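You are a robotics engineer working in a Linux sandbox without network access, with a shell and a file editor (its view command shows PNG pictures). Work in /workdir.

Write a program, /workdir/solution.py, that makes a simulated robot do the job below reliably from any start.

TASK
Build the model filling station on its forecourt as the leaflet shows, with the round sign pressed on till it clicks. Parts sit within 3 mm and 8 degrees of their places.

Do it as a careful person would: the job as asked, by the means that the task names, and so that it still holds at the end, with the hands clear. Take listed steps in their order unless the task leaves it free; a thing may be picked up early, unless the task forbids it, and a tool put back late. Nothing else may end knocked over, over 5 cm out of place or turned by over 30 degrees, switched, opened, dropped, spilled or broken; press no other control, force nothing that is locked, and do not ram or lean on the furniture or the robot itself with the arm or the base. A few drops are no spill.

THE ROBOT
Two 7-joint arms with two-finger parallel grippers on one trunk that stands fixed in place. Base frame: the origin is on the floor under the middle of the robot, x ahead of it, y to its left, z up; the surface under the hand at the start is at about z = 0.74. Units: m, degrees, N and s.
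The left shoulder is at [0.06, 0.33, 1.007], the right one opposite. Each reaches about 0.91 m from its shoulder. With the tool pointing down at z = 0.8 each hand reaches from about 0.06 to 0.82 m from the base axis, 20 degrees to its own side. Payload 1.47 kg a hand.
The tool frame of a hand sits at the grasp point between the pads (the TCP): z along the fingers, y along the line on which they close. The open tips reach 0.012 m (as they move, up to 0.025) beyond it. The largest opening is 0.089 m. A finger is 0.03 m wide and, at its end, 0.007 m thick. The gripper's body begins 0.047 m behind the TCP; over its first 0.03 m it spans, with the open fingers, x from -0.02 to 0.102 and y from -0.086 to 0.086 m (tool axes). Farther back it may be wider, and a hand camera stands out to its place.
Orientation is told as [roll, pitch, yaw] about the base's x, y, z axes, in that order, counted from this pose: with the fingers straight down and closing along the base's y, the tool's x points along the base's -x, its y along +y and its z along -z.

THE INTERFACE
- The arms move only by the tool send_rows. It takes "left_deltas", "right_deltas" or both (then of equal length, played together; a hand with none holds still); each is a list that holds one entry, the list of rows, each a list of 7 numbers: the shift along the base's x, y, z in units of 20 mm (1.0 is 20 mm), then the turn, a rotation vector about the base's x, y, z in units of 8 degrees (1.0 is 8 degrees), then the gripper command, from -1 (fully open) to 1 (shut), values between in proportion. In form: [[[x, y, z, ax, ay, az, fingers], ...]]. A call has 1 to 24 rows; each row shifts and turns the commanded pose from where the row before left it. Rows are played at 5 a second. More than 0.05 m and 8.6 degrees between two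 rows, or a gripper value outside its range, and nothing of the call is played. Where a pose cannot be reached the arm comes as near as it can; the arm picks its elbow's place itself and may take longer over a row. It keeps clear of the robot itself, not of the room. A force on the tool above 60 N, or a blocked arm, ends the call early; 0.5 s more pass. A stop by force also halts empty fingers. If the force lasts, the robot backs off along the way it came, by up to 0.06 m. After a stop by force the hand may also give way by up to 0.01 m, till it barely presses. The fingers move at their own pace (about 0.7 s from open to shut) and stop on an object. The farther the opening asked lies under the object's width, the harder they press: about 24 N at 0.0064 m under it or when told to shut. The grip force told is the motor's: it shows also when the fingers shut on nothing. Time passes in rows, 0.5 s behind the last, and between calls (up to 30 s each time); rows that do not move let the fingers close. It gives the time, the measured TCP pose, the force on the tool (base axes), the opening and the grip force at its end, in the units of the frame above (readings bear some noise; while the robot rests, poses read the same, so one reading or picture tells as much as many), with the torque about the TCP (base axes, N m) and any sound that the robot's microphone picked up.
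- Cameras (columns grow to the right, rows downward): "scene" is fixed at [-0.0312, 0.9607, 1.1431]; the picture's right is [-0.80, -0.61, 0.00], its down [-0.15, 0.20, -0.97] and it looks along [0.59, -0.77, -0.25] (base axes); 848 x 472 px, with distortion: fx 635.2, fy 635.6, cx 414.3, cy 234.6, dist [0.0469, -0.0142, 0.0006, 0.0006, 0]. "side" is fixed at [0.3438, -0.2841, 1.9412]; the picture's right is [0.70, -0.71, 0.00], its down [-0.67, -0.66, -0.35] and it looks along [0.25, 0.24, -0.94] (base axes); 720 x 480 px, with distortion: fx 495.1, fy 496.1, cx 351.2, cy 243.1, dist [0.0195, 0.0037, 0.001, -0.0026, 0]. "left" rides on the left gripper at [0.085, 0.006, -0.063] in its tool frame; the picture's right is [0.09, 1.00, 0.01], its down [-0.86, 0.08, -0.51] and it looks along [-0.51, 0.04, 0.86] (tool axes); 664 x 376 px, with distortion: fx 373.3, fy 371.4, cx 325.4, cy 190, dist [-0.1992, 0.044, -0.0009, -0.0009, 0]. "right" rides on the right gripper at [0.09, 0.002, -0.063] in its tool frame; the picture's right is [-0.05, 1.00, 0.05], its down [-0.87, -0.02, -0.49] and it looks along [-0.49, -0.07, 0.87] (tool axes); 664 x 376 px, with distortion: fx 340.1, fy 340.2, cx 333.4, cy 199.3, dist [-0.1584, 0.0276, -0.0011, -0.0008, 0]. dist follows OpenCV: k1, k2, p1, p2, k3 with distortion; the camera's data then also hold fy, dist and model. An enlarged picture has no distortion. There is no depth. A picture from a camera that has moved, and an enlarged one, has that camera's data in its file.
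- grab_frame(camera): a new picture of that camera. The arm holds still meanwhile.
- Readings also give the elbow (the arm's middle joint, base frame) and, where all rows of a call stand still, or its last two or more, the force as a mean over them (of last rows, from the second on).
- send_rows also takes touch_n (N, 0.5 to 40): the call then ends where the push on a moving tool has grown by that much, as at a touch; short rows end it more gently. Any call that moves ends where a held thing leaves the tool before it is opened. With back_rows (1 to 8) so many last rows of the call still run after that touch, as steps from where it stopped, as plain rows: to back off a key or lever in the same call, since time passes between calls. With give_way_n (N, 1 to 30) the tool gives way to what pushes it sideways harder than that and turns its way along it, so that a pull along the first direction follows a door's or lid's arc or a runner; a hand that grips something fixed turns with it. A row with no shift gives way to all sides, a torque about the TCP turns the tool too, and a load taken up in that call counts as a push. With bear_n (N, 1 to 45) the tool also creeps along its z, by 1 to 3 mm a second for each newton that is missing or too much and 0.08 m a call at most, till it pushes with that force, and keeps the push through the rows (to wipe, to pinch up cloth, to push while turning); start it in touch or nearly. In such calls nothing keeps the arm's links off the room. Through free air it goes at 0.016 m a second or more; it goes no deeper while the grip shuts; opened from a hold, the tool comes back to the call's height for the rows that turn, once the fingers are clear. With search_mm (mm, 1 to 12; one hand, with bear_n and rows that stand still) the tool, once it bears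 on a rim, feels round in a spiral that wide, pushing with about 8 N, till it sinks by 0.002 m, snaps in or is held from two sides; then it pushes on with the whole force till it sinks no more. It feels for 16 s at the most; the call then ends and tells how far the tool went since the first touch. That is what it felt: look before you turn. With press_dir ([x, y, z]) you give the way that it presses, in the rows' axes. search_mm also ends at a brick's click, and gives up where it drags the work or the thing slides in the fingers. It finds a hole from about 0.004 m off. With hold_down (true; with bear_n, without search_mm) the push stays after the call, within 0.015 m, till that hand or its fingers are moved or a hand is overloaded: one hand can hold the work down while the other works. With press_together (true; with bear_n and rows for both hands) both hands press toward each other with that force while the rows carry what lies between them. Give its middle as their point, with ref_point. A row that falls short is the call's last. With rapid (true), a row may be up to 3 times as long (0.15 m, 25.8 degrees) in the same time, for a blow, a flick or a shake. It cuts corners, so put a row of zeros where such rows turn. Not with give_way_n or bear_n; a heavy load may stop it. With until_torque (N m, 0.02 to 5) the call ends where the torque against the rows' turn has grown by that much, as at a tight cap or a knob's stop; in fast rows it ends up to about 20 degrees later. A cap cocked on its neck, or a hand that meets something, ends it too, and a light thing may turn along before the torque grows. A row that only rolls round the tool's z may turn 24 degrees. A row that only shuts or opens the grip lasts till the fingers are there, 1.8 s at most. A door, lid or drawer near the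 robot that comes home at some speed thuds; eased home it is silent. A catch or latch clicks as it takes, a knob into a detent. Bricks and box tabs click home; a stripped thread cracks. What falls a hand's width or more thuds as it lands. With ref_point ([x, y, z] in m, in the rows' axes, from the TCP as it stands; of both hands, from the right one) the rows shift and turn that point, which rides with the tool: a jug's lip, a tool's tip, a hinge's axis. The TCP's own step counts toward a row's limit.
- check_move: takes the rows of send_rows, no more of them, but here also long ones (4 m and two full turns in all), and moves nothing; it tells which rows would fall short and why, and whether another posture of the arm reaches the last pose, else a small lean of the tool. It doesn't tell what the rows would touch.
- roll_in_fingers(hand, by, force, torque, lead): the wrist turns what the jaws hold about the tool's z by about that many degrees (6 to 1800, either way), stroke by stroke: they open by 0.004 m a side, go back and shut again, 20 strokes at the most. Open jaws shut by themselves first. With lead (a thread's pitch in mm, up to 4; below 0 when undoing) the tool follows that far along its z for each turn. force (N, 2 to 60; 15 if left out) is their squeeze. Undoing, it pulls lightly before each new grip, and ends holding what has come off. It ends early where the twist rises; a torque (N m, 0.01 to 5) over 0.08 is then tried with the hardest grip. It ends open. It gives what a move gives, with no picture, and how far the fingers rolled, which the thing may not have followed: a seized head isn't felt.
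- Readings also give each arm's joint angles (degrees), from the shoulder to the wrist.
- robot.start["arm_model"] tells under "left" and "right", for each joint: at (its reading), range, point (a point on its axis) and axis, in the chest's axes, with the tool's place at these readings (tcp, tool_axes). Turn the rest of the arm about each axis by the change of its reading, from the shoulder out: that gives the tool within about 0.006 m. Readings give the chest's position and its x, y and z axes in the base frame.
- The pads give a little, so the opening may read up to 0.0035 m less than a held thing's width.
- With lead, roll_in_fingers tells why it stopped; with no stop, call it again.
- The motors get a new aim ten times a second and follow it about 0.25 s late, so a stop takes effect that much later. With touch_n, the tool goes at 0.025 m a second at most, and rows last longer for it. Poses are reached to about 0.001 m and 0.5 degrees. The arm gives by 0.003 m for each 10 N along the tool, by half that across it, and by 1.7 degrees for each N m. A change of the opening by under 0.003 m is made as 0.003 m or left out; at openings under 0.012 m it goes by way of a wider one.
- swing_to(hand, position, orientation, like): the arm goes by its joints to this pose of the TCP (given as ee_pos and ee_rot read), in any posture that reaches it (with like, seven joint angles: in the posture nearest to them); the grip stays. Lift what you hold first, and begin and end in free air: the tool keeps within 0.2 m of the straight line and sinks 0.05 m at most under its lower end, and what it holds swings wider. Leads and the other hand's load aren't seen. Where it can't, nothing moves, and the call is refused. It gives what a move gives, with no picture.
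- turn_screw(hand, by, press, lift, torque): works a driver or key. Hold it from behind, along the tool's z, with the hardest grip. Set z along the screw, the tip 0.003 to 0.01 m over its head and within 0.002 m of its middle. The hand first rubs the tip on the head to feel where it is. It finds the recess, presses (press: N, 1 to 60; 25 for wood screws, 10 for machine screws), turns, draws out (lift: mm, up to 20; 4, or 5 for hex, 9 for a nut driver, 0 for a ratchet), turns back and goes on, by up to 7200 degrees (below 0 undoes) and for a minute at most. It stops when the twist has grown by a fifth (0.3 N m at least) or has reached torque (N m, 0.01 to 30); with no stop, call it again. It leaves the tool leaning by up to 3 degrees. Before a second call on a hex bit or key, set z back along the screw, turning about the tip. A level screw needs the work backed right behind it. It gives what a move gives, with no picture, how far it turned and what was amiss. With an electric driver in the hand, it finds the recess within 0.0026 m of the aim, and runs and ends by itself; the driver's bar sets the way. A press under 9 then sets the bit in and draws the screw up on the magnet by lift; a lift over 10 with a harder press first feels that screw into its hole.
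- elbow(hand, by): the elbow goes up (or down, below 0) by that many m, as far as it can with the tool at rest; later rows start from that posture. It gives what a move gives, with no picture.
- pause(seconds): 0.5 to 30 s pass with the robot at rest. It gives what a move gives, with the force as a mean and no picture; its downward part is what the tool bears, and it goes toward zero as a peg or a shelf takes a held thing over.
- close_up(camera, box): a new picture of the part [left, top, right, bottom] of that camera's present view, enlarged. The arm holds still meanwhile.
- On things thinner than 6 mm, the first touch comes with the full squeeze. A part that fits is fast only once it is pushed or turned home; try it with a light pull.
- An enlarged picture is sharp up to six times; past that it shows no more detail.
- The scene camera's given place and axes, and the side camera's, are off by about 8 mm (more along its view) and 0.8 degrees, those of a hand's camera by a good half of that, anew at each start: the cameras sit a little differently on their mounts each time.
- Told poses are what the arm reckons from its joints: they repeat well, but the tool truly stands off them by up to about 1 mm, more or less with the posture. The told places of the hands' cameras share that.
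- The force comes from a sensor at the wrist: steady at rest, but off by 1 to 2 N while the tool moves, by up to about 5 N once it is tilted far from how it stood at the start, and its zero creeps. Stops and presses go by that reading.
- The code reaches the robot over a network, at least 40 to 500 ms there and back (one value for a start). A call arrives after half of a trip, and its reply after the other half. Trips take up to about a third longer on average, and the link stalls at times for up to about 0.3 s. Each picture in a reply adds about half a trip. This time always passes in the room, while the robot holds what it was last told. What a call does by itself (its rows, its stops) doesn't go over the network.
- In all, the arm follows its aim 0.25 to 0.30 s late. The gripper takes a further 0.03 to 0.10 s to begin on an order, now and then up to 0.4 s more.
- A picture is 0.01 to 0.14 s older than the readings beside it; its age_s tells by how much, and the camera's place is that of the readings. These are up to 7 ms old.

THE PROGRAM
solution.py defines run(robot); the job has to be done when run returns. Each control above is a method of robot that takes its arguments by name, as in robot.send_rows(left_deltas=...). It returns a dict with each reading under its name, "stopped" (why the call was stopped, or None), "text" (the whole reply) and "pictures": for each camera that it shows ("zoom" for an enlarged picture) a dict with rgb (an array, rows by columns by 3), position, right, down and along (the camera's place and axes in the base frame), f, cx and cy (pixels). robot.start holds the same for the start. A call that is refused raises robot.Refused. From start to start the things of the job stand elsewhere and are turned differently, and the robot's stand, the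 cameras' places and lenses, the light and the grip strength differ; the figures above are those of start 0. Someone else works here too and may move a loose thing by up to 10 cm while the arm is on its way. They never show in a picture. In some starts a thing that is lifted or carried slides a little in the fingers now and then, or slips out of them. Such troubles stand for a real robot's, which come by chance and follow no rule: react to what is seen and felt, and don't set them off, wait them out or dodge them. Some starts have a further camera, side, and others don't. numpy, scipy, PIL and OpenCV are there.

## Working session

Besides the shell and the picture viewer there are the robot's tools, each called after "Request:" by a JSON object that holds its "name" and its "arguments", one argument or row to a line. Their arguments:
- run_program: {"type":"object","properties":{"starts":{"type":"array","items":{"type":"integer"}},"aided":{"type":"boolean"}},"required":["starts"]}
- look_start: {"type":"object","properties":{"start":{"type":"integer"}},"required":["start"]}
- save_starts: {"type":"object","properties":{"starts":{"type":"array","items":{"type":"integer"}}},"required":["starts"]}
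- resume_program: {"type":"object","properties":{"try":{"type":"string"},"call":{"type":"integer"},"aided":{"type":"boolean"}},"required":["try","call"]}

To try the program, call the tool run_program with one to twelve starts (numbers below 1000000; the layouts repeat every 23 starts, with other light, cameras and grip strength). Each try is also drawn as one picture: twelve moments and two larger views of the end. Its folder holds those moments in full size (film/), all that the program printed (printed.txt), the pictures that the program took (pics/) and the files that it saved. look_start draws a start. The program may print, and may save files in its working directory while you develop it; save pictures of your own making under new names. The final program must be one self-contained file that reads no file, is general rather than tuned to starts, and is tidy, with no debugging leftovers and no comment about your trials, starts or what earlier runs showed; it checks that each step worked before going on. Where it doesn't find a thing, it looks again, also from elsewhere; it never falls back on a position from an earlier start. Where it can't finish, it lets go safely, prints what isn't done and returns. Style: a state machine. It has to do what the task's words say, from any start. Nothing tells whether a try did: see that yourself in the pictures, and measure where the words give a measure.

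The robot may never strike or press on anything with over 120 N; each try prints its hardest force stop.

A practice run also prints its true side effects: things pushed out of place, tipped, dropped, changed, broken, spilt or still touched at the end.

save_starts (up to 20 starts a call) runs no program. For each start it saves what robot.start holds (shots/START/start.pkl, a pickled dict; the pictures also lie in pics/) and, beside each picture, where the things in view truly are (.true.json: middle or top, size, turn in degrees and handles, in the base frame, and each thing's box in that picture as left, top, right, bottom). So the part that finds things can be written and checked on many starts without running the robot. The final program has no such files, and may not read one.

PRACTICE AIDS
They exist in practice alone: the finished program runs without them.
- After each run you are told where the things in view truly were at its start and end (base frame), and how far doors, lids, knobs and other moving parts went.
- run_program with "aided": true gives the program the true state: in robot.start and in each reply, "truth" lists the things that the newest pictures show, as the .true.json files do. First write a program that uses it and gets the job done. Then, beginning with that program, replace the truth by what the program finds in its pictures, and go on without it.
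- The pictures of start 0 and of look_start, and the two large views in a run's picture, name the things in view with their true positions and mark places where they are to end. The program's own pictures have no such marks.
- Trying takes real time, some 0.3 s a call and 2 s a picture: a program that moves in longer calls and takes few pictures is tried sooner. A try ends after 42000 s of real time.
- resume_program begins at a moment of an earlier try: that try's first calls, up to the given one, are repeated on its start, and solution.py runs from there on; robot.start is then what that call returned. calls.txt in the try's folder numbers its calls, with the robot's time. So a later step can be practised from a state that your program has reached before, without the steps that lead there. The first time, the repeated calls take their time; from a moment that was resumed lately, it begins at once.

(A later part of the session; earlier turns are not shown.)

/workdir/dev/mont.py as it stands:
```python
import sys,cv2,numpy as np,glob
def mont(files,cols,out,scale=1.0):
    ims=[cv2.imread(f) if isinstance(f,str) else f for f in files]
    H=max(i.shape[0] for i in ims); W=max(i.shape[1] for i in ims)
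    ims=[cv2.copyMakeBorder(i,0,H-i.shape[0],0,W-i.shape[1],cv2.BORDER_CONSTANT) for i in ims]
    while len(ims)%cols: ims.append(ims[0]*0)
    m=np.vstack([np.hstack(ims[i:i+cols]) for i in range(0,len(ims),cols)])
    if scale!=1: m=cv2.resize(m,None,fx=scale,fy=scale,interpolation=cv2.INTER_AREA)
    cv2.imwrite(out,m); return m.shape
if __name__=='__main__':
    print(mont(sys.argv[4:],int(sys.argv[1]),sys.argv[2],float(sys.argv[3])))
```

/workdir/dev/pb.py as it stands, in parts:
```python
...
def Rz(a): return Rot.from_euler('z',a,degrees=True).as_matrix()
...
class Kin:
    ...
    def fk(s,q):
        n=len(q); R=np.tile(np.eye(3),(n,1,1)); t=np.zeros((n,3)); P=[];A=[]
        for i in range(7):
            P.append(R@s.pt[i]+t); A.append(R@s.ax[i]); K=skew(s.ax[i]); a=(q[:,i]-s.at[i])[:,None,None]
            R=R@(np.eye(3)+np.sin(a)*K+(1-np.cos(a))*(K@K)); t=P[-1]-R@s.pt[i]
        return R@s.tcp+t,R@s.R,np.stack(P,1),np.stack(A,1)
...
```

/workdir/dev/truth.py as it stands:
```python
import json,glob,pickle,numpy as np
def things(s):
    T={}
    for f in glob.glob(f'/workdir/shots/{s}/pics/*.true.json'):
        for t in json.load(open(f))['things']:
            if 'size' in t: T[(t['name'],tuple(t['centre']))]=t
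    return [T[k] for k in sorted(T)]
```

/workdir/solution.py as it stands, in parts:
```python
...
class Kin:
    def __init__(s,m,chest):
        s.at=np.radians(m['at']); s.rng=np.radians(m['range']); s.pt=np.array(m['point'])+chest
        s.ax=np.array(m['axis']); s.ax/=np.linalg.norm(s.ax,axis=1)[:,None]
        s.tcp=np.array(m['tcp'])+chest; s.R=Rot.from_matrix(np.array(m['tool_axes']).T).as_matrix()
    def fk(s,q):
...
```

View /workdir/tmp/m.png

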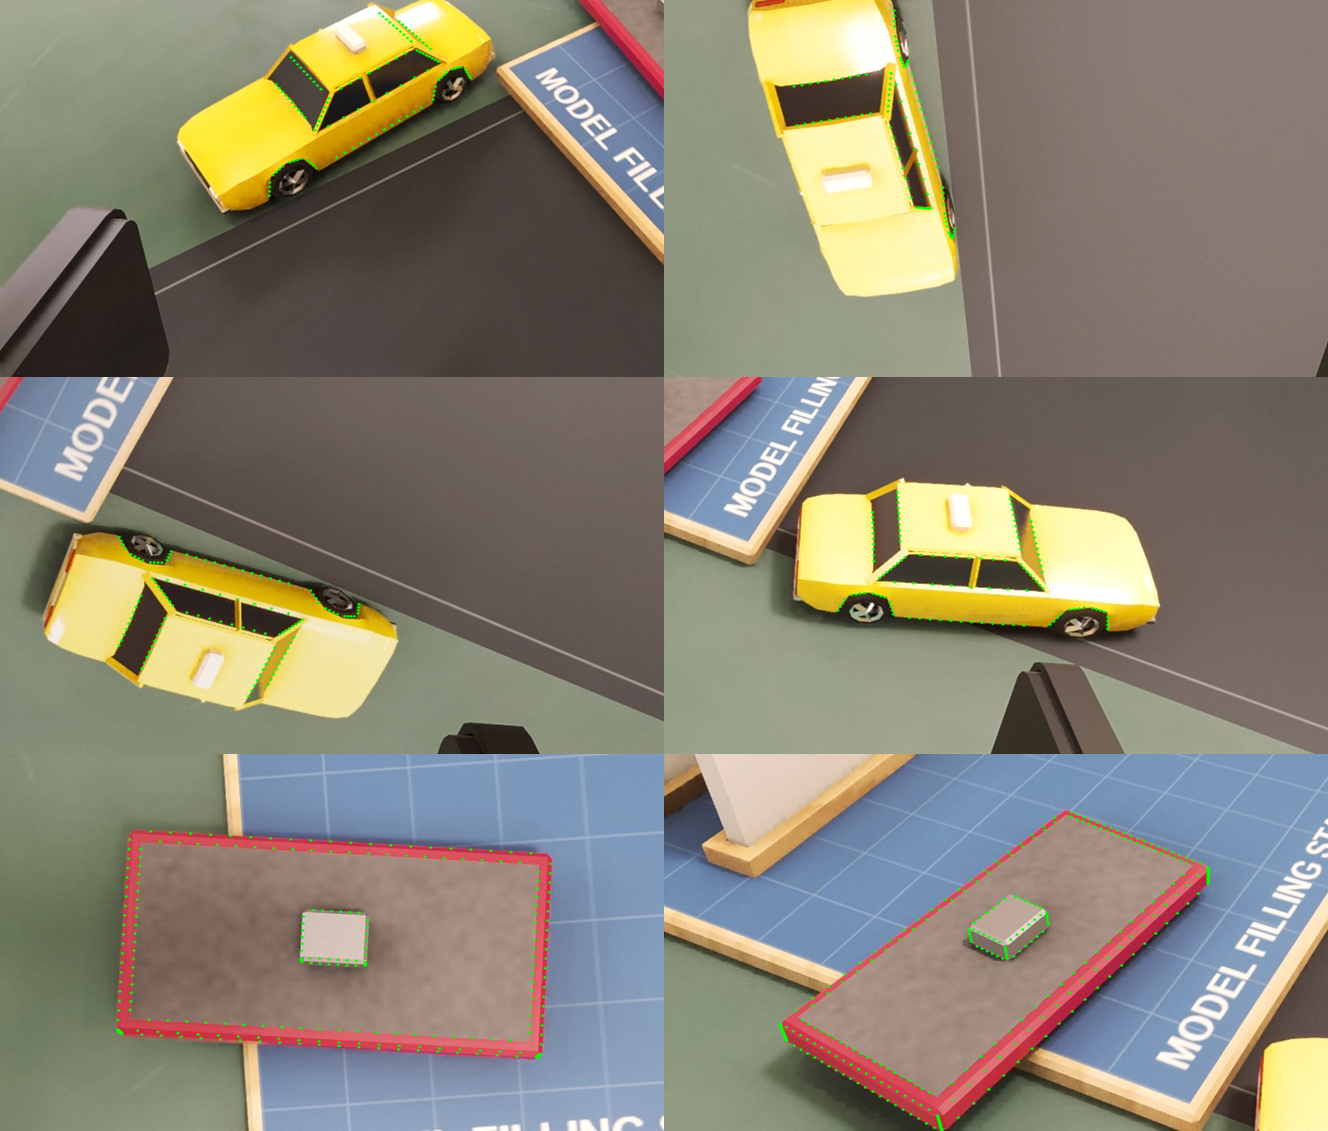

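View /workdir/tmp/m2.png

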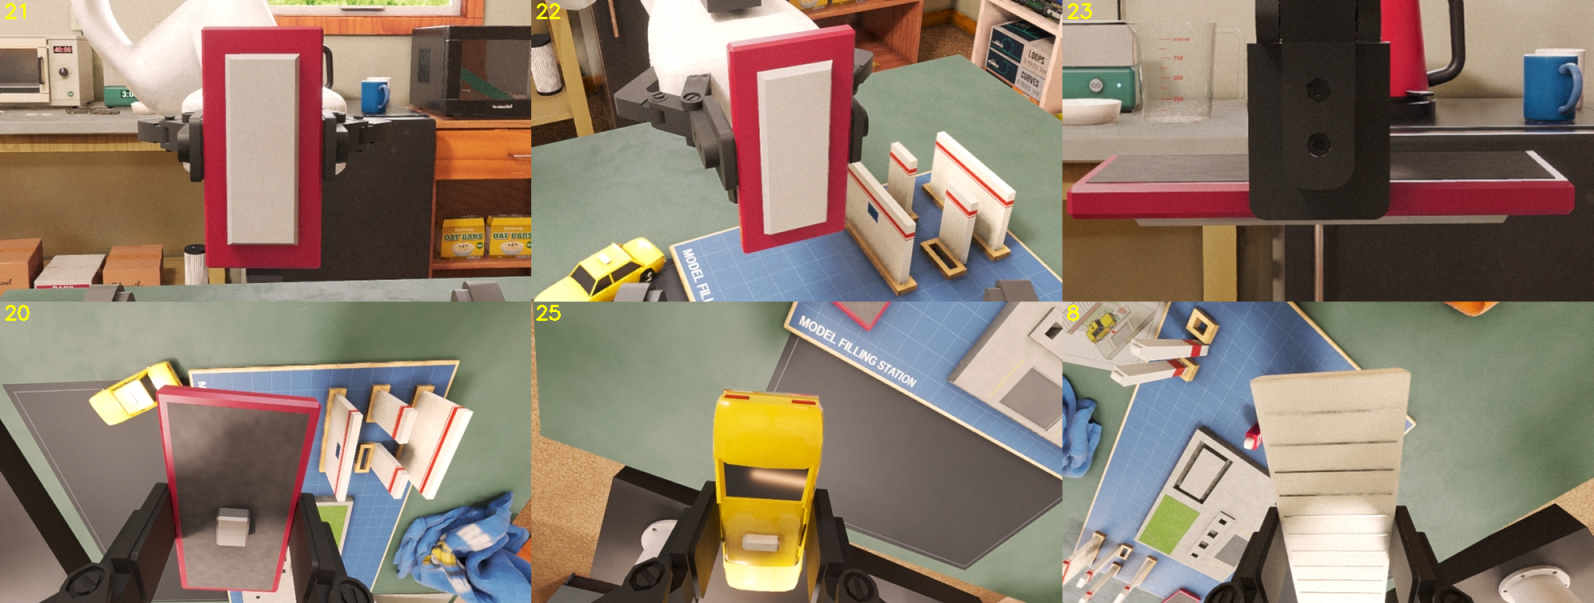

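```bash
cd /workdir
python3 - <<'EOF'
import pickle,sys,numpy as np
sys.path.insert(0,'dev')
from truth import things
from pb import *
st=pickle.load(open('shots/0/start.pkl','rb'))
for h in('left','right'):
    m=st['arm_model'][h]; print(h,m['range'])
    K=Kin(m,np.array(st['chest position'])); p,R,P,A=K.fk(np.radians([[0,0,0,90,0,90,0]])); print(np.round(p,3),np.round(R[0],2).tolist()); print(np.round(np.c_[P[0],A[0]],3))
print(list(st.keys()), {k:v for k,v in st['pictures']['left'].items() if k!='rgb'})
for s in list(range(0,23,2))+[23,46,102]:
    st=pickle.load(open(f'shots/{s}/start.pkl','rb')); print(s,np.round(st['left_ee_pos'],2),np.round(st['left_joint angles']).astype(int),np.round(st['right_ee_pos'],2),np.round(st['right_joint angles']).astype(int),st['left_ee_rot'],st['pictures']['left']['rgb'].shape[:2],round(st['pictures']['left']['f']))
for s in range(23):
    T={t['name']:t for t in things(s)}
    if 'model filling station leaflet' in T:
        L=T['model filling station leaflet']; B_=T['blue project board']
        print(s,np.round(Rz(B_['yaw']).T@(np.array(L['centre'])-B_['centre'])*1000),L['size'],L['yaw']-B_['yaw'],L['tilt'],L['foot_top_z'])
EOF
```

```text
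left [[-175.0, 175.0], [-116.0, 118.0], [-175.0, 175.0], [-3.0, 181.0], [-175.0, 175.0], [-95.0, 178.0], [-175.0, 175.0]]
[[0.531 0.33  1.131]] [[1.0, 0.0, -0.0], [0.0, -1.0, 0.0], [-0.0, -0.0, -1.0]]
[[ 0.06   0.33   1.007  0.     0.    -1.   ]
 [ 0.06   0.33   1.007 -0.     1.     0.   ]
 [ 0.06   0.33   1.3   -0.    -0.    -1.   ]
 [ 0.113  0.33   1.3   -0.     1.    -0.   ]
 [ 0.455  0.33   1.377 -1.    -0.     0.   ]
 [ 0.455  0.33   1.377 -0.     1.     0.   ]
 [ 0.531  0.33   1.28   0.    -0.     1.   ]]
right [[-175.0, 175.0], [-116.0, 118.0], [-175.0, 175.0], [-3.0, 181.0], [-175.0, 175.0], [-95.0, 178.0], [-175.0, 175.0]]
[[ 0.531 -0.33   1.131]] [[1.0, -0.0, -0.0], [-0.0, -1.0, -0.0], [-0.0, 0.0, -1.0]]
[[ 0.06  -0.33   1.007  0.     0.     1.   ]
 [ 0.06  -0.33   1.007  0.     1.     0.   ]
 [ 0.06  -0.33   1.3   -0.    -0.     1.   ]
 [ 0.113 -0.33   1.3   -0.     1.    -0.   ]
 [ 0.455 -0.33   1.377  1.     0.    -0.   ]
 [ 0.455 -0.33   1.377 -0.     1.    -0.   ]
 [ 0.531 -0.33   1.28  -0.    -0.    -1.   ]]
['stopped', 'text', 'time_s', 'left_ee_pos', 'left_ee_rot', 'left_force', 'left_ft_torque', 'left_grip_width', 'left_finger_force', 'left_joint angles', 'left_elbow', 'right_ee_pos', 'right_ee_rot', 'right_force', 'right_ft_torque', 'right_grip_width', 'right_finger_force', 'right_joint angles', 'right_elbow', 'chest position', 'chest axes', 'pictures', 'arm_model'] {'position': array([0.3774, 0.6603, 1.1033]), 'right': array([-0.086 ,  0.9963, -0.0066]), 'down': array([0.8585, 0.0774, 0.5071]), 'along': array([ 0.5057,  0.038 , -0.8619]), 'f': 373.3, 'cx': 325.4, 'cy': 190.0, 'fy': 371.4, 'dist': array([-0.1992,  0.044 , -0.0009, -0.0009,  0.    ]), 'model': 'radial', 'age_s': 0.034}
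0 [0.46 0.65 1.04] [-13   8 -28  96   4  77 138] [ 0.46 -0.23  1.05] [  92  -34  -61  115  -29   84 -141] [0.0, 0.0, 0.0] (376, 664) 373
2 [0.43 0.18 1.05] [  73  -22  -42  118  -15   79 -144] [ 0.45 -0.28  0.99] [  79  -36  -60  127  -32   75 -146] [0.0, 0.1, 0.1] (376, 664) 368
4 [0.41 0.21 1.09] [  71  -30  -40  117  -18   87 -144] [ 0.37 -0.13  1.08] [  56  -23  -19  120   -7   82 -140] [0.0, 0.1, 0.0] (376, 664) 342
6 [0.35 0.61 1.02] [-35 -15  -8 124  -2  71 138] [ 0.42 -0.2   1.04] [  66  -25  -38  124  -16   77 -146] [-0.1, 0.0, 0.0] (376, 664) 310
8 [0.47 0.64 1.03] [-10   8 -29  98   4  74 140] [ 0.51 -0.26  1.01] [  97  -29  -75  114  -28   76 -148] [0.0, -0.1, 0.0] (376, 664) 327
10 [0.47 0.64 1.02] [-12   8 -28  99   4  74 140] [ 0.55 -0.36  1.03] [ 103  -44  -79  101  -43   90 -151] [0.0, 0.0, 0.0] (376, 664) 359
12 [0.45 0.66 1.03] [-14   8 -28  98   4  74 137] [ 0.34 -0.62  1.  ] [-36 -15  -8 126  -2  69 136] [0.1, -0.1, -0.1] (376, 664) 355
14 [0.32 0.64 1.11] [-43 -15  -6 109  -2  85 132] [ 0.43 -0.16  1.06] [  66  -17  -36  115  -10   79 -147] [0.0, 0.0, 0.0] (376, 664) 369
16 [0.45 0.18 1.06] [  75  -18  -47  113  -13   80 -148] [ 0.42 -0.19  1.03] [  66  -24  -38  125  -15   75 -146] [-0.1, -0.1, -0.1] (376, 664) 372
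18 [0.4  0.24 1.1 ] [  41  -26  -19  118   -8   86 -156] [ 0.38 -0.56  1.07] [-46 -16   9 116   2  79 142] [0.0, 0.1, -0.1] (376, 664) 362
20 [0.28 0.67 1.06] [-50 -15  -6 117  -2  78 125] [ 0.45 -0.11  1.02] [  34   -6   -4  116    0   71 -150] [0.0, -0.1, 0.1] (376, 664) 333
22 [0.44 0.22 1.03] [  73  -26  -47  122  -19   77 -146] [ 0.42 -0.19  1.04] [  66  -23  -37  122  -14   77 -146] [0.0, -0.2, -0.1] (376, 664) 346
23 [0.46 0.65 1.09] [-13   9 -29  88   4  84 138] [ 0.41 -0.21  1.03] [  65  -27  -38  126  -17   76 -146] [0.0, 0.0, -0.1] (376, 664) 310
46 [0.46 0.65 1.01] [-25   8 -15 101   2  71 140] [ 0.52 -0.32  1.02] [  93  -34  -75  111  -33   81 -153] [0.1, 0.0, 0.0] (376, 664) 326
102 [0.38 0.57 1.1 ] [-42 -15   4 111   1  84 142] [ 0.33 -0.63  1.1 ] [-37 -15 -10 111  -2  84 134] [0.0, -0.2, 0.1] (376, 664) 361Traceback (most recent call last):
  File "<stdin>", line 15, in <module>
KeyError: 'blue project board'
```

```bash
cd /workdir && python3 - <<'EOF'
import pickle,sys,numpy as np,glob
sys.path.insert(0,'dev')
from truth import things
from pb import *
for s in sorted(int(d.split('/')[1]) for d in glob.glob('shots/*')):
    T={t['name']:t for t in things(s)}
    if 'model filling station leaflet' in T:
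        L=T['model filling station leaflet']; B_=T.get('plaster forecourt')
        if B_: print(s,np.round(Rz(B_['yaw']).T@(np.array(L['centre'])-B_['centre'])*1000),L['size'],L['yaw']-B_['yaw'],L['tilt'],L['foot_top_z'])
        else: print(s,L)
EOF
python3 dev/mont.py 2 tmp/m.png 0.8 shots/4/pics/000_scene.png shots/9/pics/000_scene.png shots/2/pics/000_scene.png shots/13/pics/000_scene.png
```

```text
4 {'name': 'model filling station leaflet', 'centre': [0.501, 0.407, 0.866], 'size': [0.42, 0.193, 0.265], 'yaw': 77.0, 'tilt': 0, 'foot_top_z': [0.733, 0.999], 'box': [317, 43, 684, 243]}
7 {'name': 'model filling station leaflet', 'centre': [0.435, 0.299, 0.878], 'size': [0.42, 0.193, 0.265], 'yaw': 82.0, 'tilt': 0, 'foot_top_z': [0.746, 1.011], 'box': [187, -28, 667, 192]}
8 [366. 286. 115.] [0.42, 0.193, 0.265] 0.0 0 [0.747, 1.013]
9 {'name': 'model filling station leaflet', 'centre': [0.462, 0.435, 0.867], 'size': [0.42, 0.193, 0.265], 'yaw': 82.0, 'tilt': 0, 'foot_top_z': [0.734, 0.999], 'box': [-27, 103, 344, 346]}
10 [367. 283. 114.] [0.42, 0.193, 0.265] 0.0 0 [0.748, 1.013]
18 {'name': 'model filling station leaflet', 'centre': [0.454, 0.412, 0.88], 'size': [0.42, 0.193, 0.265], 'yaw': 81.0, 'tilt': 0, 'foot_top_z': [0.747, 1.013], 'box': [304, -36, 700, 177]}
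19 {'name': 'model filling station leaflet', 'centre': [0.469, 0.373, 0.866], 'size': [0.42, 0.193, 0.265], 'yaw': 83.0, 'tilt': 0, 'foot_top_z': [0.733, 0.999], 'box': [-13, 118, 326, 415]}
22 {'name': 'model filling station leaflet', 'centre': [0.417, 0.312, 0.863], 'size': [0.42, 0.193, 0.265], 'yaw': 82.0, 'tilt': 0, 'foot_top_z': [0.73, 0.996], 'box': [-13, -2, 687, 162]}
25 [365. 286. 115.] [0.42, 0.193, 0.265] 0.0 0 [0.743, 1.008]
27 [366. 285. 115.] [0.42, 0.193, 0.265] 0.0 0 [0.733, 0.999]
33 [367. 283. 114.] [0.42, 0.193, 0.265] 0.0 0 [0.748, 1.013]
50 {'name': 'model filling station leaflet', 'centre': [0.501, 0.407, 0.866], 'size': [0.42, 0.193, 0.265], 'yaw': 77.0, 'tilt': 0, 'foot_top_z': [0.733, 0.999], 'box': [-29, 106, 360, 433]}
(755, 1357, 3)
```

View /workdir/tmp/m.png

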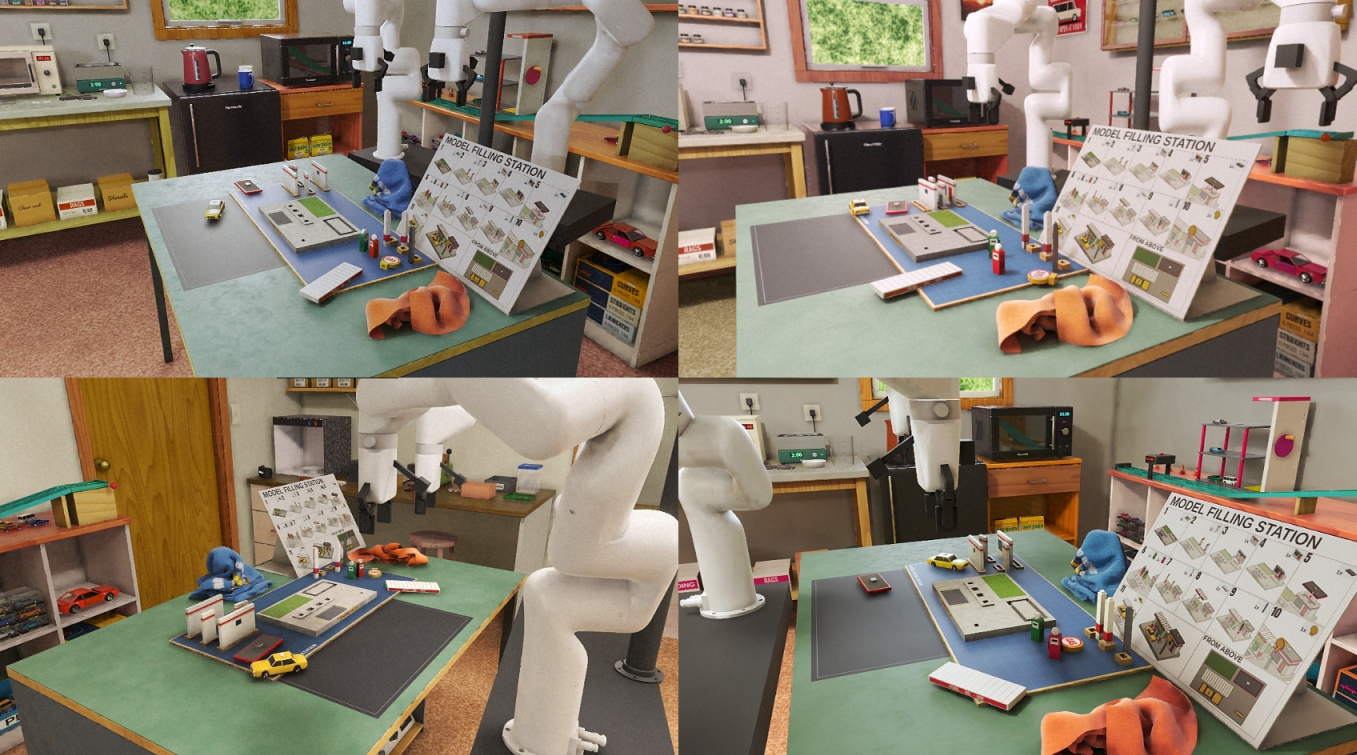

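```bash
mkdir -p /workdir/src && cd /workdir && cat > src/a_geometry.py <<'EOF'
"""Builds the model filling station on its forecourt, in the order of the leaflet.

Lengths are in mm and angles in degrees.  A pose is a 4x4 matrix, and a box is the 4x4
matrix that maps the cube [-1, 1]^3 onto it.  Most functions also take stacks of them.
"""
import itertools
from dataclasses import dataclass, field

import cv2
import numpy as np
from numpy.linalg import inv, norm
from scipy.spatial.transform import Rotation


class Trouble(Exception):
    """A step did not work out."""


# ---------------------------------------------------------------------------- geometry

X, Y, Z = np.eye(3)
CUBE = np.array(list(itertools.product((-1.0, 1.0), repeat=3)))
NO_BOXES = np.zeros((0, 4, 4))


def unit(vectors):
    return vectors / np.maximum(norm(vectors, axis=-1, keepdims=True), 1e-9)


def pose(at=(0, 0, 0), turn=(0, 0, 0)):
    """The pose with this position and rotation vector."""
    at, turn = np.broadcast_arrays(np.asarray(at, float), np.asarray(turn, float))
    rotation = Rotation.from_rotvec(np.radians(turn).reshape(-1, 3)).as_matrix()
    result = np.tile(np.eye(4), at.shape[:-1] + (1, 1))
    result[..., :3, :3] = rotation.reshape(at.shape + (3,))
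    result[..., :3, 3] = at
    return result


def spin(axis, angles):
    return pose(turn=np.multiply.outer(angles, axis))


def frame(metres, axes):
    """The pose that a reading gives as a position and three axes."""
    return pose(1000 * np.array(metres),
                Rotation.from_matrix(np.transpose(axes)).as_rotvec(degrees=True))


def origin(poses):
    return poses[..., :3, 3]


def turn_of(poses):
    turns = Rotation.from_matrix(poses[..., :3, :3].reshape(-1, 3, 3)).as_rotvec(degrees=True)
    return turns.reshape(poses.shape[:-2] + (3,))


def rotate(poses, vectors):
    return vectors @ np.swapaxes(poses[..., :3, :3], -1, -2)


def carry(poses, points):
    """Where points (n, 3) given in these poses lie outside them."""
    return rotate(poses, points) + origin(poses)[..., None, :]


def step_between(a, b):
    """Shift and turn, in the outer axes, from pose a to pose b."""
    return np.concatenate([origin(b) - origin(a), turn_of(b @ inv(a))], axis=-1)


def stepped(poses, steps):
    """The poses shifted, and turned about their own origins, in the outer axes."""
    steps = np.asarray(steps, float)
    return pose(origin(poses) + steps[..., :3], steps[..., 3:]) @ pose(-origin(poses)) @ poses


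def apart(a, b):
    """Distance and angle between poses."""
    step = step_between(a, b)
    return norm(step[..., :3], axis=-1), norm(step[..., 3:], axis=-1)


def line(a, b, stride=25.0, swing=7.0):
    """Evenly spaced poses from a (left out) to b."""
    distance, angle = apart(a, b)
    count = int(max(distance / stride, angle / swing)) + 1
    return stepped(a, np.outer(np.arange(1, count + 1) / count, step_between(a, b)))


def box(x, y, z):
    """The box with these (low, high) bounds; a single number stands for (-it, it)."""
    low, high = np.transpose([bound if np.ndim(bound) else (-bound, bound) for bound in (x, y, z)])
    return pose((low + high) / 2) @ np.diag([*np.abs(high - low) / 2, 1])


def corners(boxes):
    return carry(boxes, CUBE).reshape(boxes.shape[:-3] + (-1, 3))


def clearance(bodies, obstacles, most=30.0):
    """Least gap between each body (n, k, 4, 4) and the obstacles (m, 4, 4), by separating axes."""
    result = np.full(len(bodies), most)
    if not len(bodies) or not len(obstacles):
        return result
    size = norm(obstacles[:, :3, :3], axis=1)
    into = inv(obstacles / np.c_[size, np.ones(len(size))][:, None])
    centres = np.einsum("mij,nkj->nkmi", into[:, :3], bodies[..., 3], optimize=True)
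    radius = norm(bodies[..., :3, :3], axis=(-2, -1))
    n, k, m = np.nonzero((np.abs(centres) - size).max(-1) - radius[..., None] < most)
    sides = np.swapaxes(into[m, :3, :3] @ bodies[n, k, :3, :3], 1, 2)
    crossed = np.cross(sides[:, :, None], np.eye(3)).reshape(-1, 9, 3)
    axes = unit(np.concatenate([np.broadcast_to(np.eye(3), sides.shape), sides, crossed], axis=1))
    gaps = (np.abs(axes @ centres[n, k, m, :, None])[..., 0]
            - np.abs(axes @ np.swapaxes(sides, 1, 2)).sum(-1) - (np.abs(axes) @ size[m, :, None])[..., 0])
    np.minimum.at(result, n, np.where(norm(axes, axis=-1) > 0.5, gaps, -np.inf).max(-1))
    return result


def hidden(eye, points, boxes):
    """Which points have one of the boxes between them and the eye."""
    into = inv(boxes)
    begin = carry(into, eye[None])
    along = carry(into, points + unit(eye - points)) - begin + 1e-12
    near, far = (-1 - begin) / along, (1 - begin) / along
    enter, leave = np.minimum(near, far).max(-1), np.maximum(near, far).min(-1)
    return ((enter < leave) & (enter < 1) & (leave > 0)).any(0)
EOF
cat > src/d_arm.py <<'EOF'


# ---------------------------------------------------------------------------- the arms

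DOWN = spin(Y, 180)
WIDE_OPEN = 89.0


def fingertip(width):
    """How far the fingertips reach beyond the TCP at this opening."""
    return np.sqrt(55.0 ** 2 - (width / 2 - 9) ** 2) - 30


def finger_boxes(width):
    """Pad, backing, pivot and outer links of both fingers, in the tool frame."""
    pieces = [(15, (0, 7), (-40, 0)), (8, (7, 14), (-40, -9)), (14, (0, 18), (-55, -40)),
              (8, (16, 34), (-70, -49)), (7, (30, 54 - width / 8), (-86, -60))]
    return np.array([box(x, side * (width / 2 + np.array(out)), fingertip(width) + np.array(back))
                     for side in (-1, 1) for x, out, back in pieces])


class Arm:
    """One arm with its gripper and camera: its kinematics, its readings and its calls."""

    def __init__(self, robot, side):
        self.robot, self.side = robot, side
        start = robot.start
        model = start["arm_model"][side]
        chest = frame(start["chest position"], start["chest axes"])
        self.pivots = carry(chest, 1000 * np.array(model["point"]))
        self.axes = unit(rotate(chest, np.array(model["axis"])))
        self.model_joints = np.array(model["at"])
        self.model_tool = chest @ frame(model["tcp"], model["tool_axes"])
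        self.limits = np.array(model["range"]) + [7, -7]
        self.limits[3, 0], self.limits[5, 0] = 32, 15  # short of a straight elbow or wrist
        self.shoulder = self.pivots[0]
        self.home = pose([330, 1.3 * self.shoulder[1], 1150]) @ spin(X, 180)
        self.command = -1.0
        self.read(start)
        self.optics = start["pictures"][side]
        self.told_mount = inv(self.tool) @ camera_pose(self.optics)
        self.correction = np.eye(4)
        self.shell = np.array([
            box(24, 52, (-80, -46)), box(33, 50, (-125, -80)), box(38, 38, (-160, -125)),
            box(46, 46, (-285, -160)), box((-57, -33), 17, (-119, -80)),
            self.told_mount @ box(16, 16, (-32, 0)),
            pose([58, 0, -105], -35 * Y) @ box(30, 9, 6)])
        forearm = unit(self.pivots[4] - self.pivots[3]) @ self.axes[4] * self.axes[4]
        self.links = [(2, self.link(self.pivots[1], self.pivots[2], 68)),
                      (3, self.link(self.pivots[3], self.pivots[4] - 250 * unit(forearm), 75)),
                      (4, self.link(self.pivots[4] - 250 * unit(forearm), self.pivots[4], 58))]

    @staticmethod
    def link(a, b, radius):
        along = unit(b - a)
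        return (pose((a + b) / 2, unit(np.cross(Z, along)) * np.degrees(np.arccos(along[2])))
                @ box(radius, radius, norm(b - a) / 2 + 0.8 * radius))

    @property
    def mount(self):
        return self.told_mount @ self.correction

    def read(self, reply):
        attitude = Rotation.from_euler("xyz", reply[self.side + "_ee_rot"], degrees=True)
        self.tool = pose(1000 * np.array(reply[self.side + "_ee_pos"]),
                         attitude.as_rotvec(degrees=True)) @ DOWN
        self.joints = np.array(reply[self.side + "_joint angles"])
        self.force = np.array(reply[self.side + "_force"])
        self.width = 1000 * reply[self.side + "_grip_width"]
        self.stopped, self.text = reply["stopped"], reply["text"]

    def chain(self, joints):
        """How far each link (n, 7, 4, 4) has moved from where the model has it."""
        turns = pose(self.pivots, (joints - self.model_joints)[..., None] * self.axes) @ pose(-self.pivots)
        return np.stack(list(itertools.accumulate(np.swapaxes(turns, 0, 1), np.matmul)), axis=1)

    def forward(self, joints):
        return self.chain(joints)[:, -1] @ self.model_tool

    def solve(self, tools):
        """Joint angles with the elbow up for tool poses (n, 4, 4), and whether they reach them."""
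        wrist = origin(tools) - 250 * tools[:, :3, 2] - self.shoulder
        joints = np.tile([0.0, 15, 0, 85, 0, 70, 0], (len(tools), 1))
        joints[:, 0] = np.degrees(np.arctan2(wrist[:, 1], wrist[:, 0])) * np.sign(self.axes[0, 2])
        weight = np.array([1, 1, 1, 5, 5, 5.0])
        miss = np.full(len(tools), np.inf)
        for _ in range(25):
            busy = np.nonzero(miss > 0.3)[0]
            if not len(busy):
                break
            links = self.chain(joints[busy])
            reached = links[:, -1] @ self.model_tool
            error = step_between(reached, tools[busy]) * weight
            miss[busy] = norm(error, axis=1)
            axes = rotate(links, self.axes[:, None])[:, :, 0]
            levers = origin(reached)[:, None] - carry(links, self.pivots[:, None])[:, :, 0]
            slopes = np.concatenate([np.radians(np.cross(axes, levers)), axes], axis=2) * weight
            slopes[:, 2] = 0
            normal = np.swapaxes(slopes, 1, 2) @ slopes + 0.02 * np.eye(6)
            change = (slopes @ np.linalg.solve(normal, error[..., None]))[..., 0]
            moved = joints[busy] + np.clip(change, [-25] * 6 + [-180], [25] * 6 + [180])
            joints[busy, :6] = np.clip(moved[:, :6], *self.limits[:6].T)
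            joints[busy, 6] = (moved[:, 6] + 180) % 360 - 180
        return joints, (miss < 1) & (np.abs(joints[:, 6]) < self.limits[6, 1])

    def hand(self, width):
        return np.concatenate([finger_boxes(width), self.shell])

    def body(self, tools, joints, riding):
        """Boxes (n, k, 4, 4) of the arm's links and of what rides on the tool."""
        links = self.chain(joints)
        arm = np.stack([links[:, index] @ piece for index, piece in self.links], axis=1)
        return np.concatenate([tools[:, None] @ riding, arm], axis=1)

    def boxes(self):
        return self.body(self.tool[None], self.joints[None], self.hand(self.width))[0]

    def follow(self, tools, **options):
        """Sends the tool through the poses; tells whether it went without a stop."""
        tools = np.concatenate([self.tool[None], tools])
        steps = step_between(tools[:-1], tools[1:]) / [20, 20, 20, 8, 8, 8]
        rows = np.c_[steps, np.full(len(steps), self.command)]
        for batch in np.array_split(rows, -(-len(rows) // 24)):
            self.read(self.robot.send_rows(**{self.side + "_deltas": [batch.tolist()]}, **options))
            if self.stopped:
                return False
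        return True

    def move(self, tool, stride=25.0, swing=7.0, **options):
        return self.follow(line(self.tool, tool, stride, swing), **options)

    def settle(self, tool, within=0.5):
        """Works off what friction in the joints leaves between the tool and the pose."""
        for _ in range(3):
            distance, angle = apart(self.tool, tool)
            if distance > within or angle > within:
                self.move(tool)

    def grip(self, width):
        self.command = float(np.clip(1 - 2 * width / WIDE_OPEN, -1, 1))
        self.follow(self.tool[None])

    def unfold(self):
        """Goes up and home, into the elbow-up posture that all plans assume."""
        self.move(pose(Z * max(0, origin(self.home)[2] - origin(self.tool)[2])) @ self.tool)
        goal = self.solve(self.home[None])[0][0]
        for _ in range(8):
            left = np.abs(goal - self.joints)
            if left.max() < 12:
                return
            joints = self.joints + (goal - self.joints) * min(1, 60 / left[:6].max())
            tool = self.forward(joints[None])[0]
            attitude = Rotation.from_matrix((tool @ DOWN)[:3, :3]).as_euler("xyz", degrees=True)
            try:
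                self.read(self.robot.swing_to(hand=self.side, position=(origin(tool) / 1000).tolist(),
                                              orientation=attitude.tolist(), like=joints.tolist()))
            except self.robot.Refused:
                self.move(self.tool @ spin(Z, -np.clip(self.joints[6], -60, 60)))

    def path(self, stops):
        """Tool poses and joint angles along straight lines in joint space through the stops."""
        joints = []
        for a, b in zip(stops, stops[1:]):
            fine = np.linspace(a, b, 9)
            tools = self.forward(fine)
            distance, angle = apart(tools[:-1], tools[1:])
            count = int(8 * max(distance.max() / 28, angle.max() / 7)) + 1
            joints.append(np.linspace(a, b, count + 1)[1:])
        joints = np.concatenate(joints)
        return self.forward(joints), joints

    def route(self, goal, riding, obstacles):
        """Tool poses that lead to the goal clear of the obstacles, or None."""
        ends = np.array([self.tool, goal])
        away = Z - 0.5 * unit((origin(ends) - self.shoulder) * [1, 1, 0])
        lifts = np.array([0, 50, 110, 200])
        joints, fine = self.solve((pose(lifts[:, None, None] * away) @ ends).reshape(-1, 4, 4))
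        joints, fine = joints.reshape(-1, 2, 7), fine.reshape(-1, 2)
        joints[0, 0], fine[0, 0] = self.joints, True
        if not fine[0, 1]:
            return None
        needed = min(14, *0.7 * clearance(self.body(ends, joints[0], riding), obstacles))
        pairs = sorted(itertools.product(range(len(lifts)), repeat=2), key=sum)
        for between in ([], list(self.solve(self.home[None])[0])):
            for up, down in pairs:
                if fine[:up + 1, 0].all() and fine[:down + 1, 1].all():
                    tools, angles = self.path([*joints[:up + 1, 0], *between, *joints[down::-1, 1]])
                    if clearance(self.body(tools, angles, riding), obstacles).min() >= needed:
                        return np.concatenate([tools[:-1], line(tools[max(len(tools) - 2, 0)], goal)])
        return None

    def picture(self, points=None):
        """A picture without distortion, enlarged to show these points as far as they are in view."""
        height, width = self.optics["rgb"].shape[:2]
        low, high = np.zeros(2), np.array([width, height], float)
        if points is not None:
            seen = carry(inv(self.tool @ self.told_mount), points)
            rays = np.clip(seen / np.maximum(seen[:, 2:], 10), [-1.3, -0.9, 1], [1.3, 0.9, 1])
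            lens = np.array([[self.optics["f"], 0, self.optics["cx"]],
                             [0, self.optics.get("fy", self.optics["f"]), self.optics["cy"]], Z])
            pixels = cv2.projectPoints(rays, 0 * Z, 0 * Z, lens, self.optics.get("dist"))[0][:, 0]
            half = np.clip(np.ptp(pixels, axis=0) / 2, 30, high / 2)
            middle = np.clip((pixels.min(0) + pixels.max(0)) / 2, half, high - half)
            low, high = middle - half, middle + half
        reply = self.robot.close_up(camera=self.side, box=[int(edge) for edge in (*low, *high)])
        return View(reply["pictures"]["zoom"], self)
EOF
cat > tmp/c_stub.py <<'EOF'
def camera_pose(picture):
    return frame(picture["position"], [picture["right"], picture["down"], picture["along"]])
SHOTS=[]
class View:
    def __init__(s,p,arm):
        SHOTS.append(dict(p,side=arm.side,tool=arm.tool,width=arm.width,joints=arm.joints,mount=arm.told_mount,tag=TAG[0]))
TAG=['']
import pickle,time
def aims(target,distances):
    tips=[(0,0)]+[(t,a) for t in(15,30,42,54) for a in range(0,360,30)]
    d=np.array([spin(Z,a)@spin(Y,t) for t,a in tips])
    return (pose(target)@d[:,None,None]@pose(np.outer(distances,Z))[:,None]@spin(Z,np.arange(0,360,45))@DOWN).reshape(-1,4,4)
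def looks(arm,other,target,points,distances,count,obst):
    obst=np.concatenate([obst,other.boxes()])
    cams=aims(target,distances); tools=cams@inv(arm.mount); t0=time.process_time()
    q,ok=arm.solve(tools); t1=time.process_time(); cams,tools,q=cams[ok],tools[ok],q[ok]
    riding=arm.hand(arm.width); ok=clearance(arm.body(tools,q,riding),obst)>20; cams,tools,q=cams[ok],tools[ok],q[ok]
    t2=time.process_time(); chosen=[]
    for i in range(count):
        al=cams[:,:3,2]; spread=np.degrees(np.arccos(np.clip(al@np.array(chosen or [-Z]).T,-1,1))).min(1)
        cost=-np.minimum(spread,50 if chosen else 35)+.05*np.abs(q-arm.joints).max(1)+.05*norm(origin(cams)-target,axis=1)
        for k in np.argsort(cost)[:10]:
            r=arm.route(tools[k],riding,obst)
            if r is not None: break
        ok=arm.follow(r); chosen.append(al[k])
        print(TAG[0],arm.side,len(r),ok,np.round(apart(arm.tool,tools[k]),1),np.round(arm.joints-q[k]),np.round(al[k],2),round(t1-t0,2),round(t2-t1,2))
        arm.picture(points)
def run(robot):
    try: go(robot)
    finally: pickle.dump((SHOTS,robot.start['truth']),open('shots.pkl','wb'))
def go(robot):
    arms=[Arm(robot,s) for s in('left','right')]
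    ceiling=box(2000,2000,(0,1030))[None]@np.eye(4); ceiling=box((200,2000),2000,(0,1030))[None]
    for a in arms: a.move(pose(Z*max(0,1150-a.tool[2,3]))@a.tool)
    for a in arms: a.unfold(); print(np.round(a.joints),np.round(origin(a.tool)))
    tr={}
    for a,o in(arms,arms[::-1]):
        TAG[0]='over'; cam=pose([560,.35*a.shoulder[1],1250])@spin(Z,-90)@spin(X,180+15); cams=pose([500,.35*a.shoulder[1],1250])@spin(Y,-12)@spin(Z,90)@spin(X,180)
        r=a.route(cams@inv(a.mount),a.hand(89),np.concatenate([ceiling,o.boxes()])); a.follow(r); a.picture(); print(np.round(a.joints))
        for t in robot.grab_frame(camera=a.side)['truth']:
            if 'size' in t: tr[(t['name'],tuple(t['centre']))]=t
        a.follow(a.route(a.home,a.hand(89),np.concatenate([ceiling,o.boxes()])))
    robot.start['truth']=list(tr.values())
    f=[t for t in tr.values() if t['name']=='plaster forecourt'][0]; F=pose(np.array(f['centre'])*1000+[0,0,6],Z*f['yaw'])
    for a,o in(arms,arms[::-1]):
        sg=np.sign(F[1,0]*a.shoulder[1])
        TAG[0]='cal'; looks(a,o,origin(F),corners((F@box(155,100,1))[None]),[330,400],3,ceiling)
        TAG[0]='sur'; b=F@box((sg*160,sg*380),(-150,190),(-16,70)); looks(a,o,origin(b),corners(b[None]),[330,400,470],4,ceiling)
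        a.follow(a.route(a.home,a.hand(89),np.concatenate([ceiling,o.boxes()])))
    print([s['rgb'].shape[:2] for s in SHOTS],[round(s['f']) for s in SHOTS])
EOF
cat src/a_geometry.py src/d_arm.py tmp/c_stub.py > solution.py; python3 - <<'EOF'
import pickle,time,numpy as np
import solution as S
class R: pass
r=R(); r.start=pickle.load(open('shots/0/start.pkl','rb'))
a=S.Arm(r,'left'); print(S.apart(a.forward(a.joints[None])[0],a.tool))
tools=S.aims(np.array([620,100,760.]),[330,400])@np.linalg.inv(a.mount)
t=time.time(); q,ok=a.solve(tools); print(len(tools),ok.sum(),time.time()-t)
t=time.time(); c=S.clearance(a.body(tools,q,a.hand(89)),S.box((200,2000),2000,(0,1030))[None]); print((c[ok]>20).sum(),time.time()-t)
print(a.solve(a.home[None]))
EOF
```

```text
(np.float64(0.6741946932928328), np.float64(0.12073936067799161))
784 363 0.04889631271362305
0 0.03935742378234863
(array([[-2.01400099e+01, -3.38534660e+01,  0.00000000e+00,
         1.17102918e+02,  8.24426752e-04,  9.67457054e+01,
        -2.01415158e+01]]), array([ True]))
```

```bash
cd /workdir && sed -i 's/(0,1030))\[None\]$/(0,1015))[None]/; s/\[330,400\],3/[370,430,490],3/; s/\[330,400,470\],4/[350,410,480],4/; s/obst)>20/obst)>15/' tmp/c_stub.py && cat src/a_geometry.py src/d_arm.py tmp/c_stub.py > solution.py; python3 - <<'EOF'
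import pickle,time,numpy as np
import solution as S
class R: pass
r=R(); r.start=pickle.load(open('shots/0/start.pkl','rb'))
a=S.Arm(r,'left')
tools=S.aims(np.array([620,100,760.]),[370,430,490])@np.linalg.inv(a.mount)
t=time.time(); q,ok=a.solve(tools); print(len(tools),ok.sum(),time.time()-t)
t=time.time(); c=S.clearance(a.body(tools,q,a.hand(89)),S.box((200,2000),2000,(0,1015))[None]); print((c[ok]>15).sum(),time.time()-t)
EOF
```

```text
1176 494 0.07049131393432617
167 0.04150056838989258
```

Request:
{"name": "run_program", "arguments": {
  "starts": [4],
  "aided": true
}}

```text
start 4: the program crashed; ended at 13 s after 8 calls; force stops 0; side effects: none; picture: runs/016_start4/film.png
truly, at the start (base frame, m): shop front middle [0.588, -0.257, 0.779], turned -103.0 degrees; long shop wall middle [0.486, -0.233, 0.779], turned -103.0 degrees; short shop wall middle [0.554, -0.286, 0.779], turned 5.0 degrees; short shop wall middle [0.566, -0.197, 0.779], turned -24.0 degrees; shop roof middle [0.681, -0.367, 0.751], turned 79.0 degrees; red fuel pump middle [0.686, 0.245, 0.771], turned -105.0 degrees; green fuel pump middle [0.684, 0.206, 0.771], turned -163.0 degrees; canopy column middle [0.624, 0.227, 0.792], turned -14.0 degrees; canopy column middle [0.596, 0.26, 0.792], turned -166.0 degrees; station canopy middle [0.843, 0.276, 0.747], turned 11.0 degrees; sign pole middle [0.642, 0.327, 0.791], turned -101.0 degrees; model taxi middle [0.849, -0.268, 0.75], turned 53.0 degrees; round sign middle [0.685, 0.3, 0.748], turned -80.0 degrees; club t-shirt middle [0.4, 0.021, 0.77], its own corners (two of the hem, then the upper outer ends) [[0.424, 0.099, 0.735], [0.423, 0.017, 0.735], [0.301, 0.025, 0.736], [0.479, 0.064, 0.738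]], the middle of its top edge [0.328, -0.058, 0.735], 17% lying open; model filling station leaflet middle [0.501, 0.407, 0.866], turned 77.0 degrees
truly, at the end (base frame, m): shop front middle [0.588, -0.257, 0.779], turned -103.0 degrees; long shop wall middle [0.486, -0.233, 0.779], turned -103.0 degrees; short shop wall middle [0.554, -0.286, 0.779], turned 5.0 degrees; short shop wall middle [0.566, -0.197, 0.779], turned -24.0 degrees; shop roof middle [0.681, -0.367, 0.751], turned 79.0 degrees; red fuel pump middle [0.686, 0.245, 0.771], turned -105.0 degrees; green fuel pump middle [0.684, 0.206, 0.771], turned -163.0 degrees; canopy column middle [0.624, 0.227, 0.792], turned -14.0 degrees; canopy column middle [0.596, 0.26, 0.792], turned -166.0 degrees; station canopy middle [0.843, 0.276, 0.747], turned 11.0 degrees; sign pole middle [0.642, 0.327, 0.791], turned -101.0 degrees; model taxi middle [0.849, -0.268, 0.75], turned 53.0 degrees; round sign middle [0.685, 0.3, 0.748], turned -80.0 degrees; model filling station leaflet middle [0.501, 0.407, 0.866], turned 77.0 degrees
[-21. -34.   1. 117.   0.  97. -20.] [ 330.  430. 1150.]
[-19. -34.  -1. 117.  -0.  97. -20.] [ 330. -429. 1150.]
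Traceback (most recent call last):
  File "solution.py", line 363, in run
    try: go(robot)
         ~~^^^^^^^
  File "solution.py", line 373, in go
    r=a.route(cams@inv(a.mount),a.hand(89),np.concatenate([ceiling,o.boxes()])); a.follow(r); a.picture(); print(np.round(a.joints))
                                                                                 ~~~~~~~~^^^
  File "solution.py", line 248, in follow
    tools = np.concatenate([self.tool[None], tools])
ValueError: all the input arrays must have same number of dimensions, but the array at index 0 has 3 dimension(s) and the array at index 1 has 0 dimension(s)
```

```bash
cd /workdir && python3 - <<'EOF'
import pickle,time,numpy as np
from solution import *
class R: pass
r=R(); r.start=pickle.load(open('shots/0/start.pkl','rb'))
a=Arm(r,'left')
for x in(450,550,650):
  for yaw in(90,-90):
    cams=pose([x,.35*a.shoulder[1],1250])@spin(Y,-12)@spin(Z,yaw)@spin(X,180); print(x,yaw,[np.round(v) for v in a.solve((cams@inv(a.mount))[None])])
EOF
```

```text
450 90 [array([[  23.,   39.,    0.,   32.,    9.,  133., -157.]]), array([0.], dtype=float16)]
450 -90 [array([[ 39., -36.,   0., 135., -33.,  51.,  48.]]), array([1.], dtype=float16)]
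550 90 [array([[  59.,  111.,    0.,   32.,  163.,  171., -104.]]), array([0.], dtype=float16)]
550 -90 [array([[ 29., -20.,   0., 124., -29.,  41.,  40.]]), array([1.], dtype=float16)]
650 90 [array([[ 43., 111.,   0.,  32., 149., 171., 156.]]), array([0.], dtype=float16)]
650 -90 [array([[ 23.,  -2.,   0., 107., -25.,  38.,  33.]]), array([1.], dtype=float16)]
```

```bash
cd /workdir && sed -i 's/cams=pose(\[500,.35\*a.shoulder\[1\],1250\])@spin(Y,-12)@spin(Z,90)@spin(X,180)/cams=pose([620,.4*a.shoulder[1],1270])@spin(Z,-90)@spin(X,180)/' tmp/c_stub.py && cat src/a_geometry.py src/d_arm.py tmp/c_stub.py > solution.py; grep -c "620,.4" solution.py
```

```text
1
```

Request:
{"name": "run_program", "arguments": {
  "starts": [4],
  "aided": true
}}

```text
start 4: the program crashed; ended at 31 s after 16 calls; force stops 0; side effects: none; picture: runs/017_start4/film.png
truly, at the start (base frame, m): shop front middle [0.588, -0.257, 0.779], turned -103.0 degrees; long shop wall middle [0.486, -0.233, 0.779], turned -103.0 degrees; short shop wall middle [0.554, -0.286, 0.779], turned 5.0 degrees; short shop wall middle [0.566, -0.197, 0.779], turned -24.0 degrees; shop roof middle [0.681, -0.367, 0.751], turned 79.0 degrees; red fuel pump middle [0.686, 0.245, 0.771], turned -105.0 degrees; green fuel pump middle [0.684, 0.206, 0.771], turned -163.0 degrees; canopy column middle [0.624, 0.227, 0.792], turned -14.0 degrees; canopy column middle [0.596, 0.26, 0.792], turned -166.0 degrees; station canopy middle [0.843, 0.276, 0.747], turned 11.0 degrees; sign pole middle [0.642, 0.327, 0.791], turned -101.0 degrees; model taxi middle [0.849, -0.268, 0.75], turned 53.0 degrees; round sign middle [0.685, 0.3, 0.748], turned -80.0 degrees; club t-shirt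 middle [0.4, 0.021, 0.77], its own corners (two of the hem, then the upper outer ends) [[0.424, 0.099, 0.735], [0.423, 0.017, 0.735], [0.301, 0.025, 0.736], [0.479, 0.064, 0.738]], the middle of its top edge [0.328, -0.058, 0.735], 17% lying open; model filling station leaflet middle [0.501, 0.407, 0.866], turned 77.0 degrees
truly, at the end (base frame, m): shop front middle [0.588, -0.257, 0.779], turned -103.0 degrees; long shop wall middle [0.486, -0.233, 0.779], turned -103.0 degrees; short shop wall middle [0.554, -0.286, 0.779], turned 5.0 degrees; short shop wall middle [0.566, -0.197, 0.779], turned -24.0 degrees; shop roof middle [0.681, -0.367, 0.751], turned 79.0 degrees; red fuel pump middle [0.686, 0.245, 0.771], turned -105.0 degrees; green fuel pump middle [0.684, 0.206, 0.771], turned -163.0 degrees; canopy column middle [0.624, 0.227, 0.792], turned -14.0 degrees; canopy column middle [0.596, 0.26, 0.792], turned -166.0 degrees; station canopy middle [0.843, 0.276, 0.747], turned 11.0 degrees; sign pole middle [0.642, 0.327, 0.791], turned -101.0 degrees; model taxi middle [0.849, -0.268, 0.75], turned 53.0 degrees; round sign middle [0.685, 0.3, 0.748], turned -80.0 degrees; model filling station leaflet middle [0.501, 0.407, 0.866], turned 77.0 degrees
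[-21. -34.   1. 117.   0.  97. -20.] [ 330.  429. 1150.]
[-19. -34.  -1. 117.  -0.  97. -20.] [ 330. -429. 1150.]
[-11.  -6.  35. 100. -12.  59.  32.]
[ -9.  -8.  32. 103. -12.  56.  26.]
Traceback (most recent call last):
  File "solution.py", line 363, in run
    try: go(robot)
         ~~^^^^^^^
  File "solution.py", line 378, in go
    f=[t for t in tr.values() if t['name']=='plaster forecourt'][0]; F=pose(np.array(f['centre'])*1000+[0,0,6],Z*f['yaw'])
      ~~~~~~~~~~~~~~~~~~~~~~~~~~~~~~~~~~~~~~~~~~~~~~~~~~~~~~~~~~^^^
IndexError: list index out of range
```

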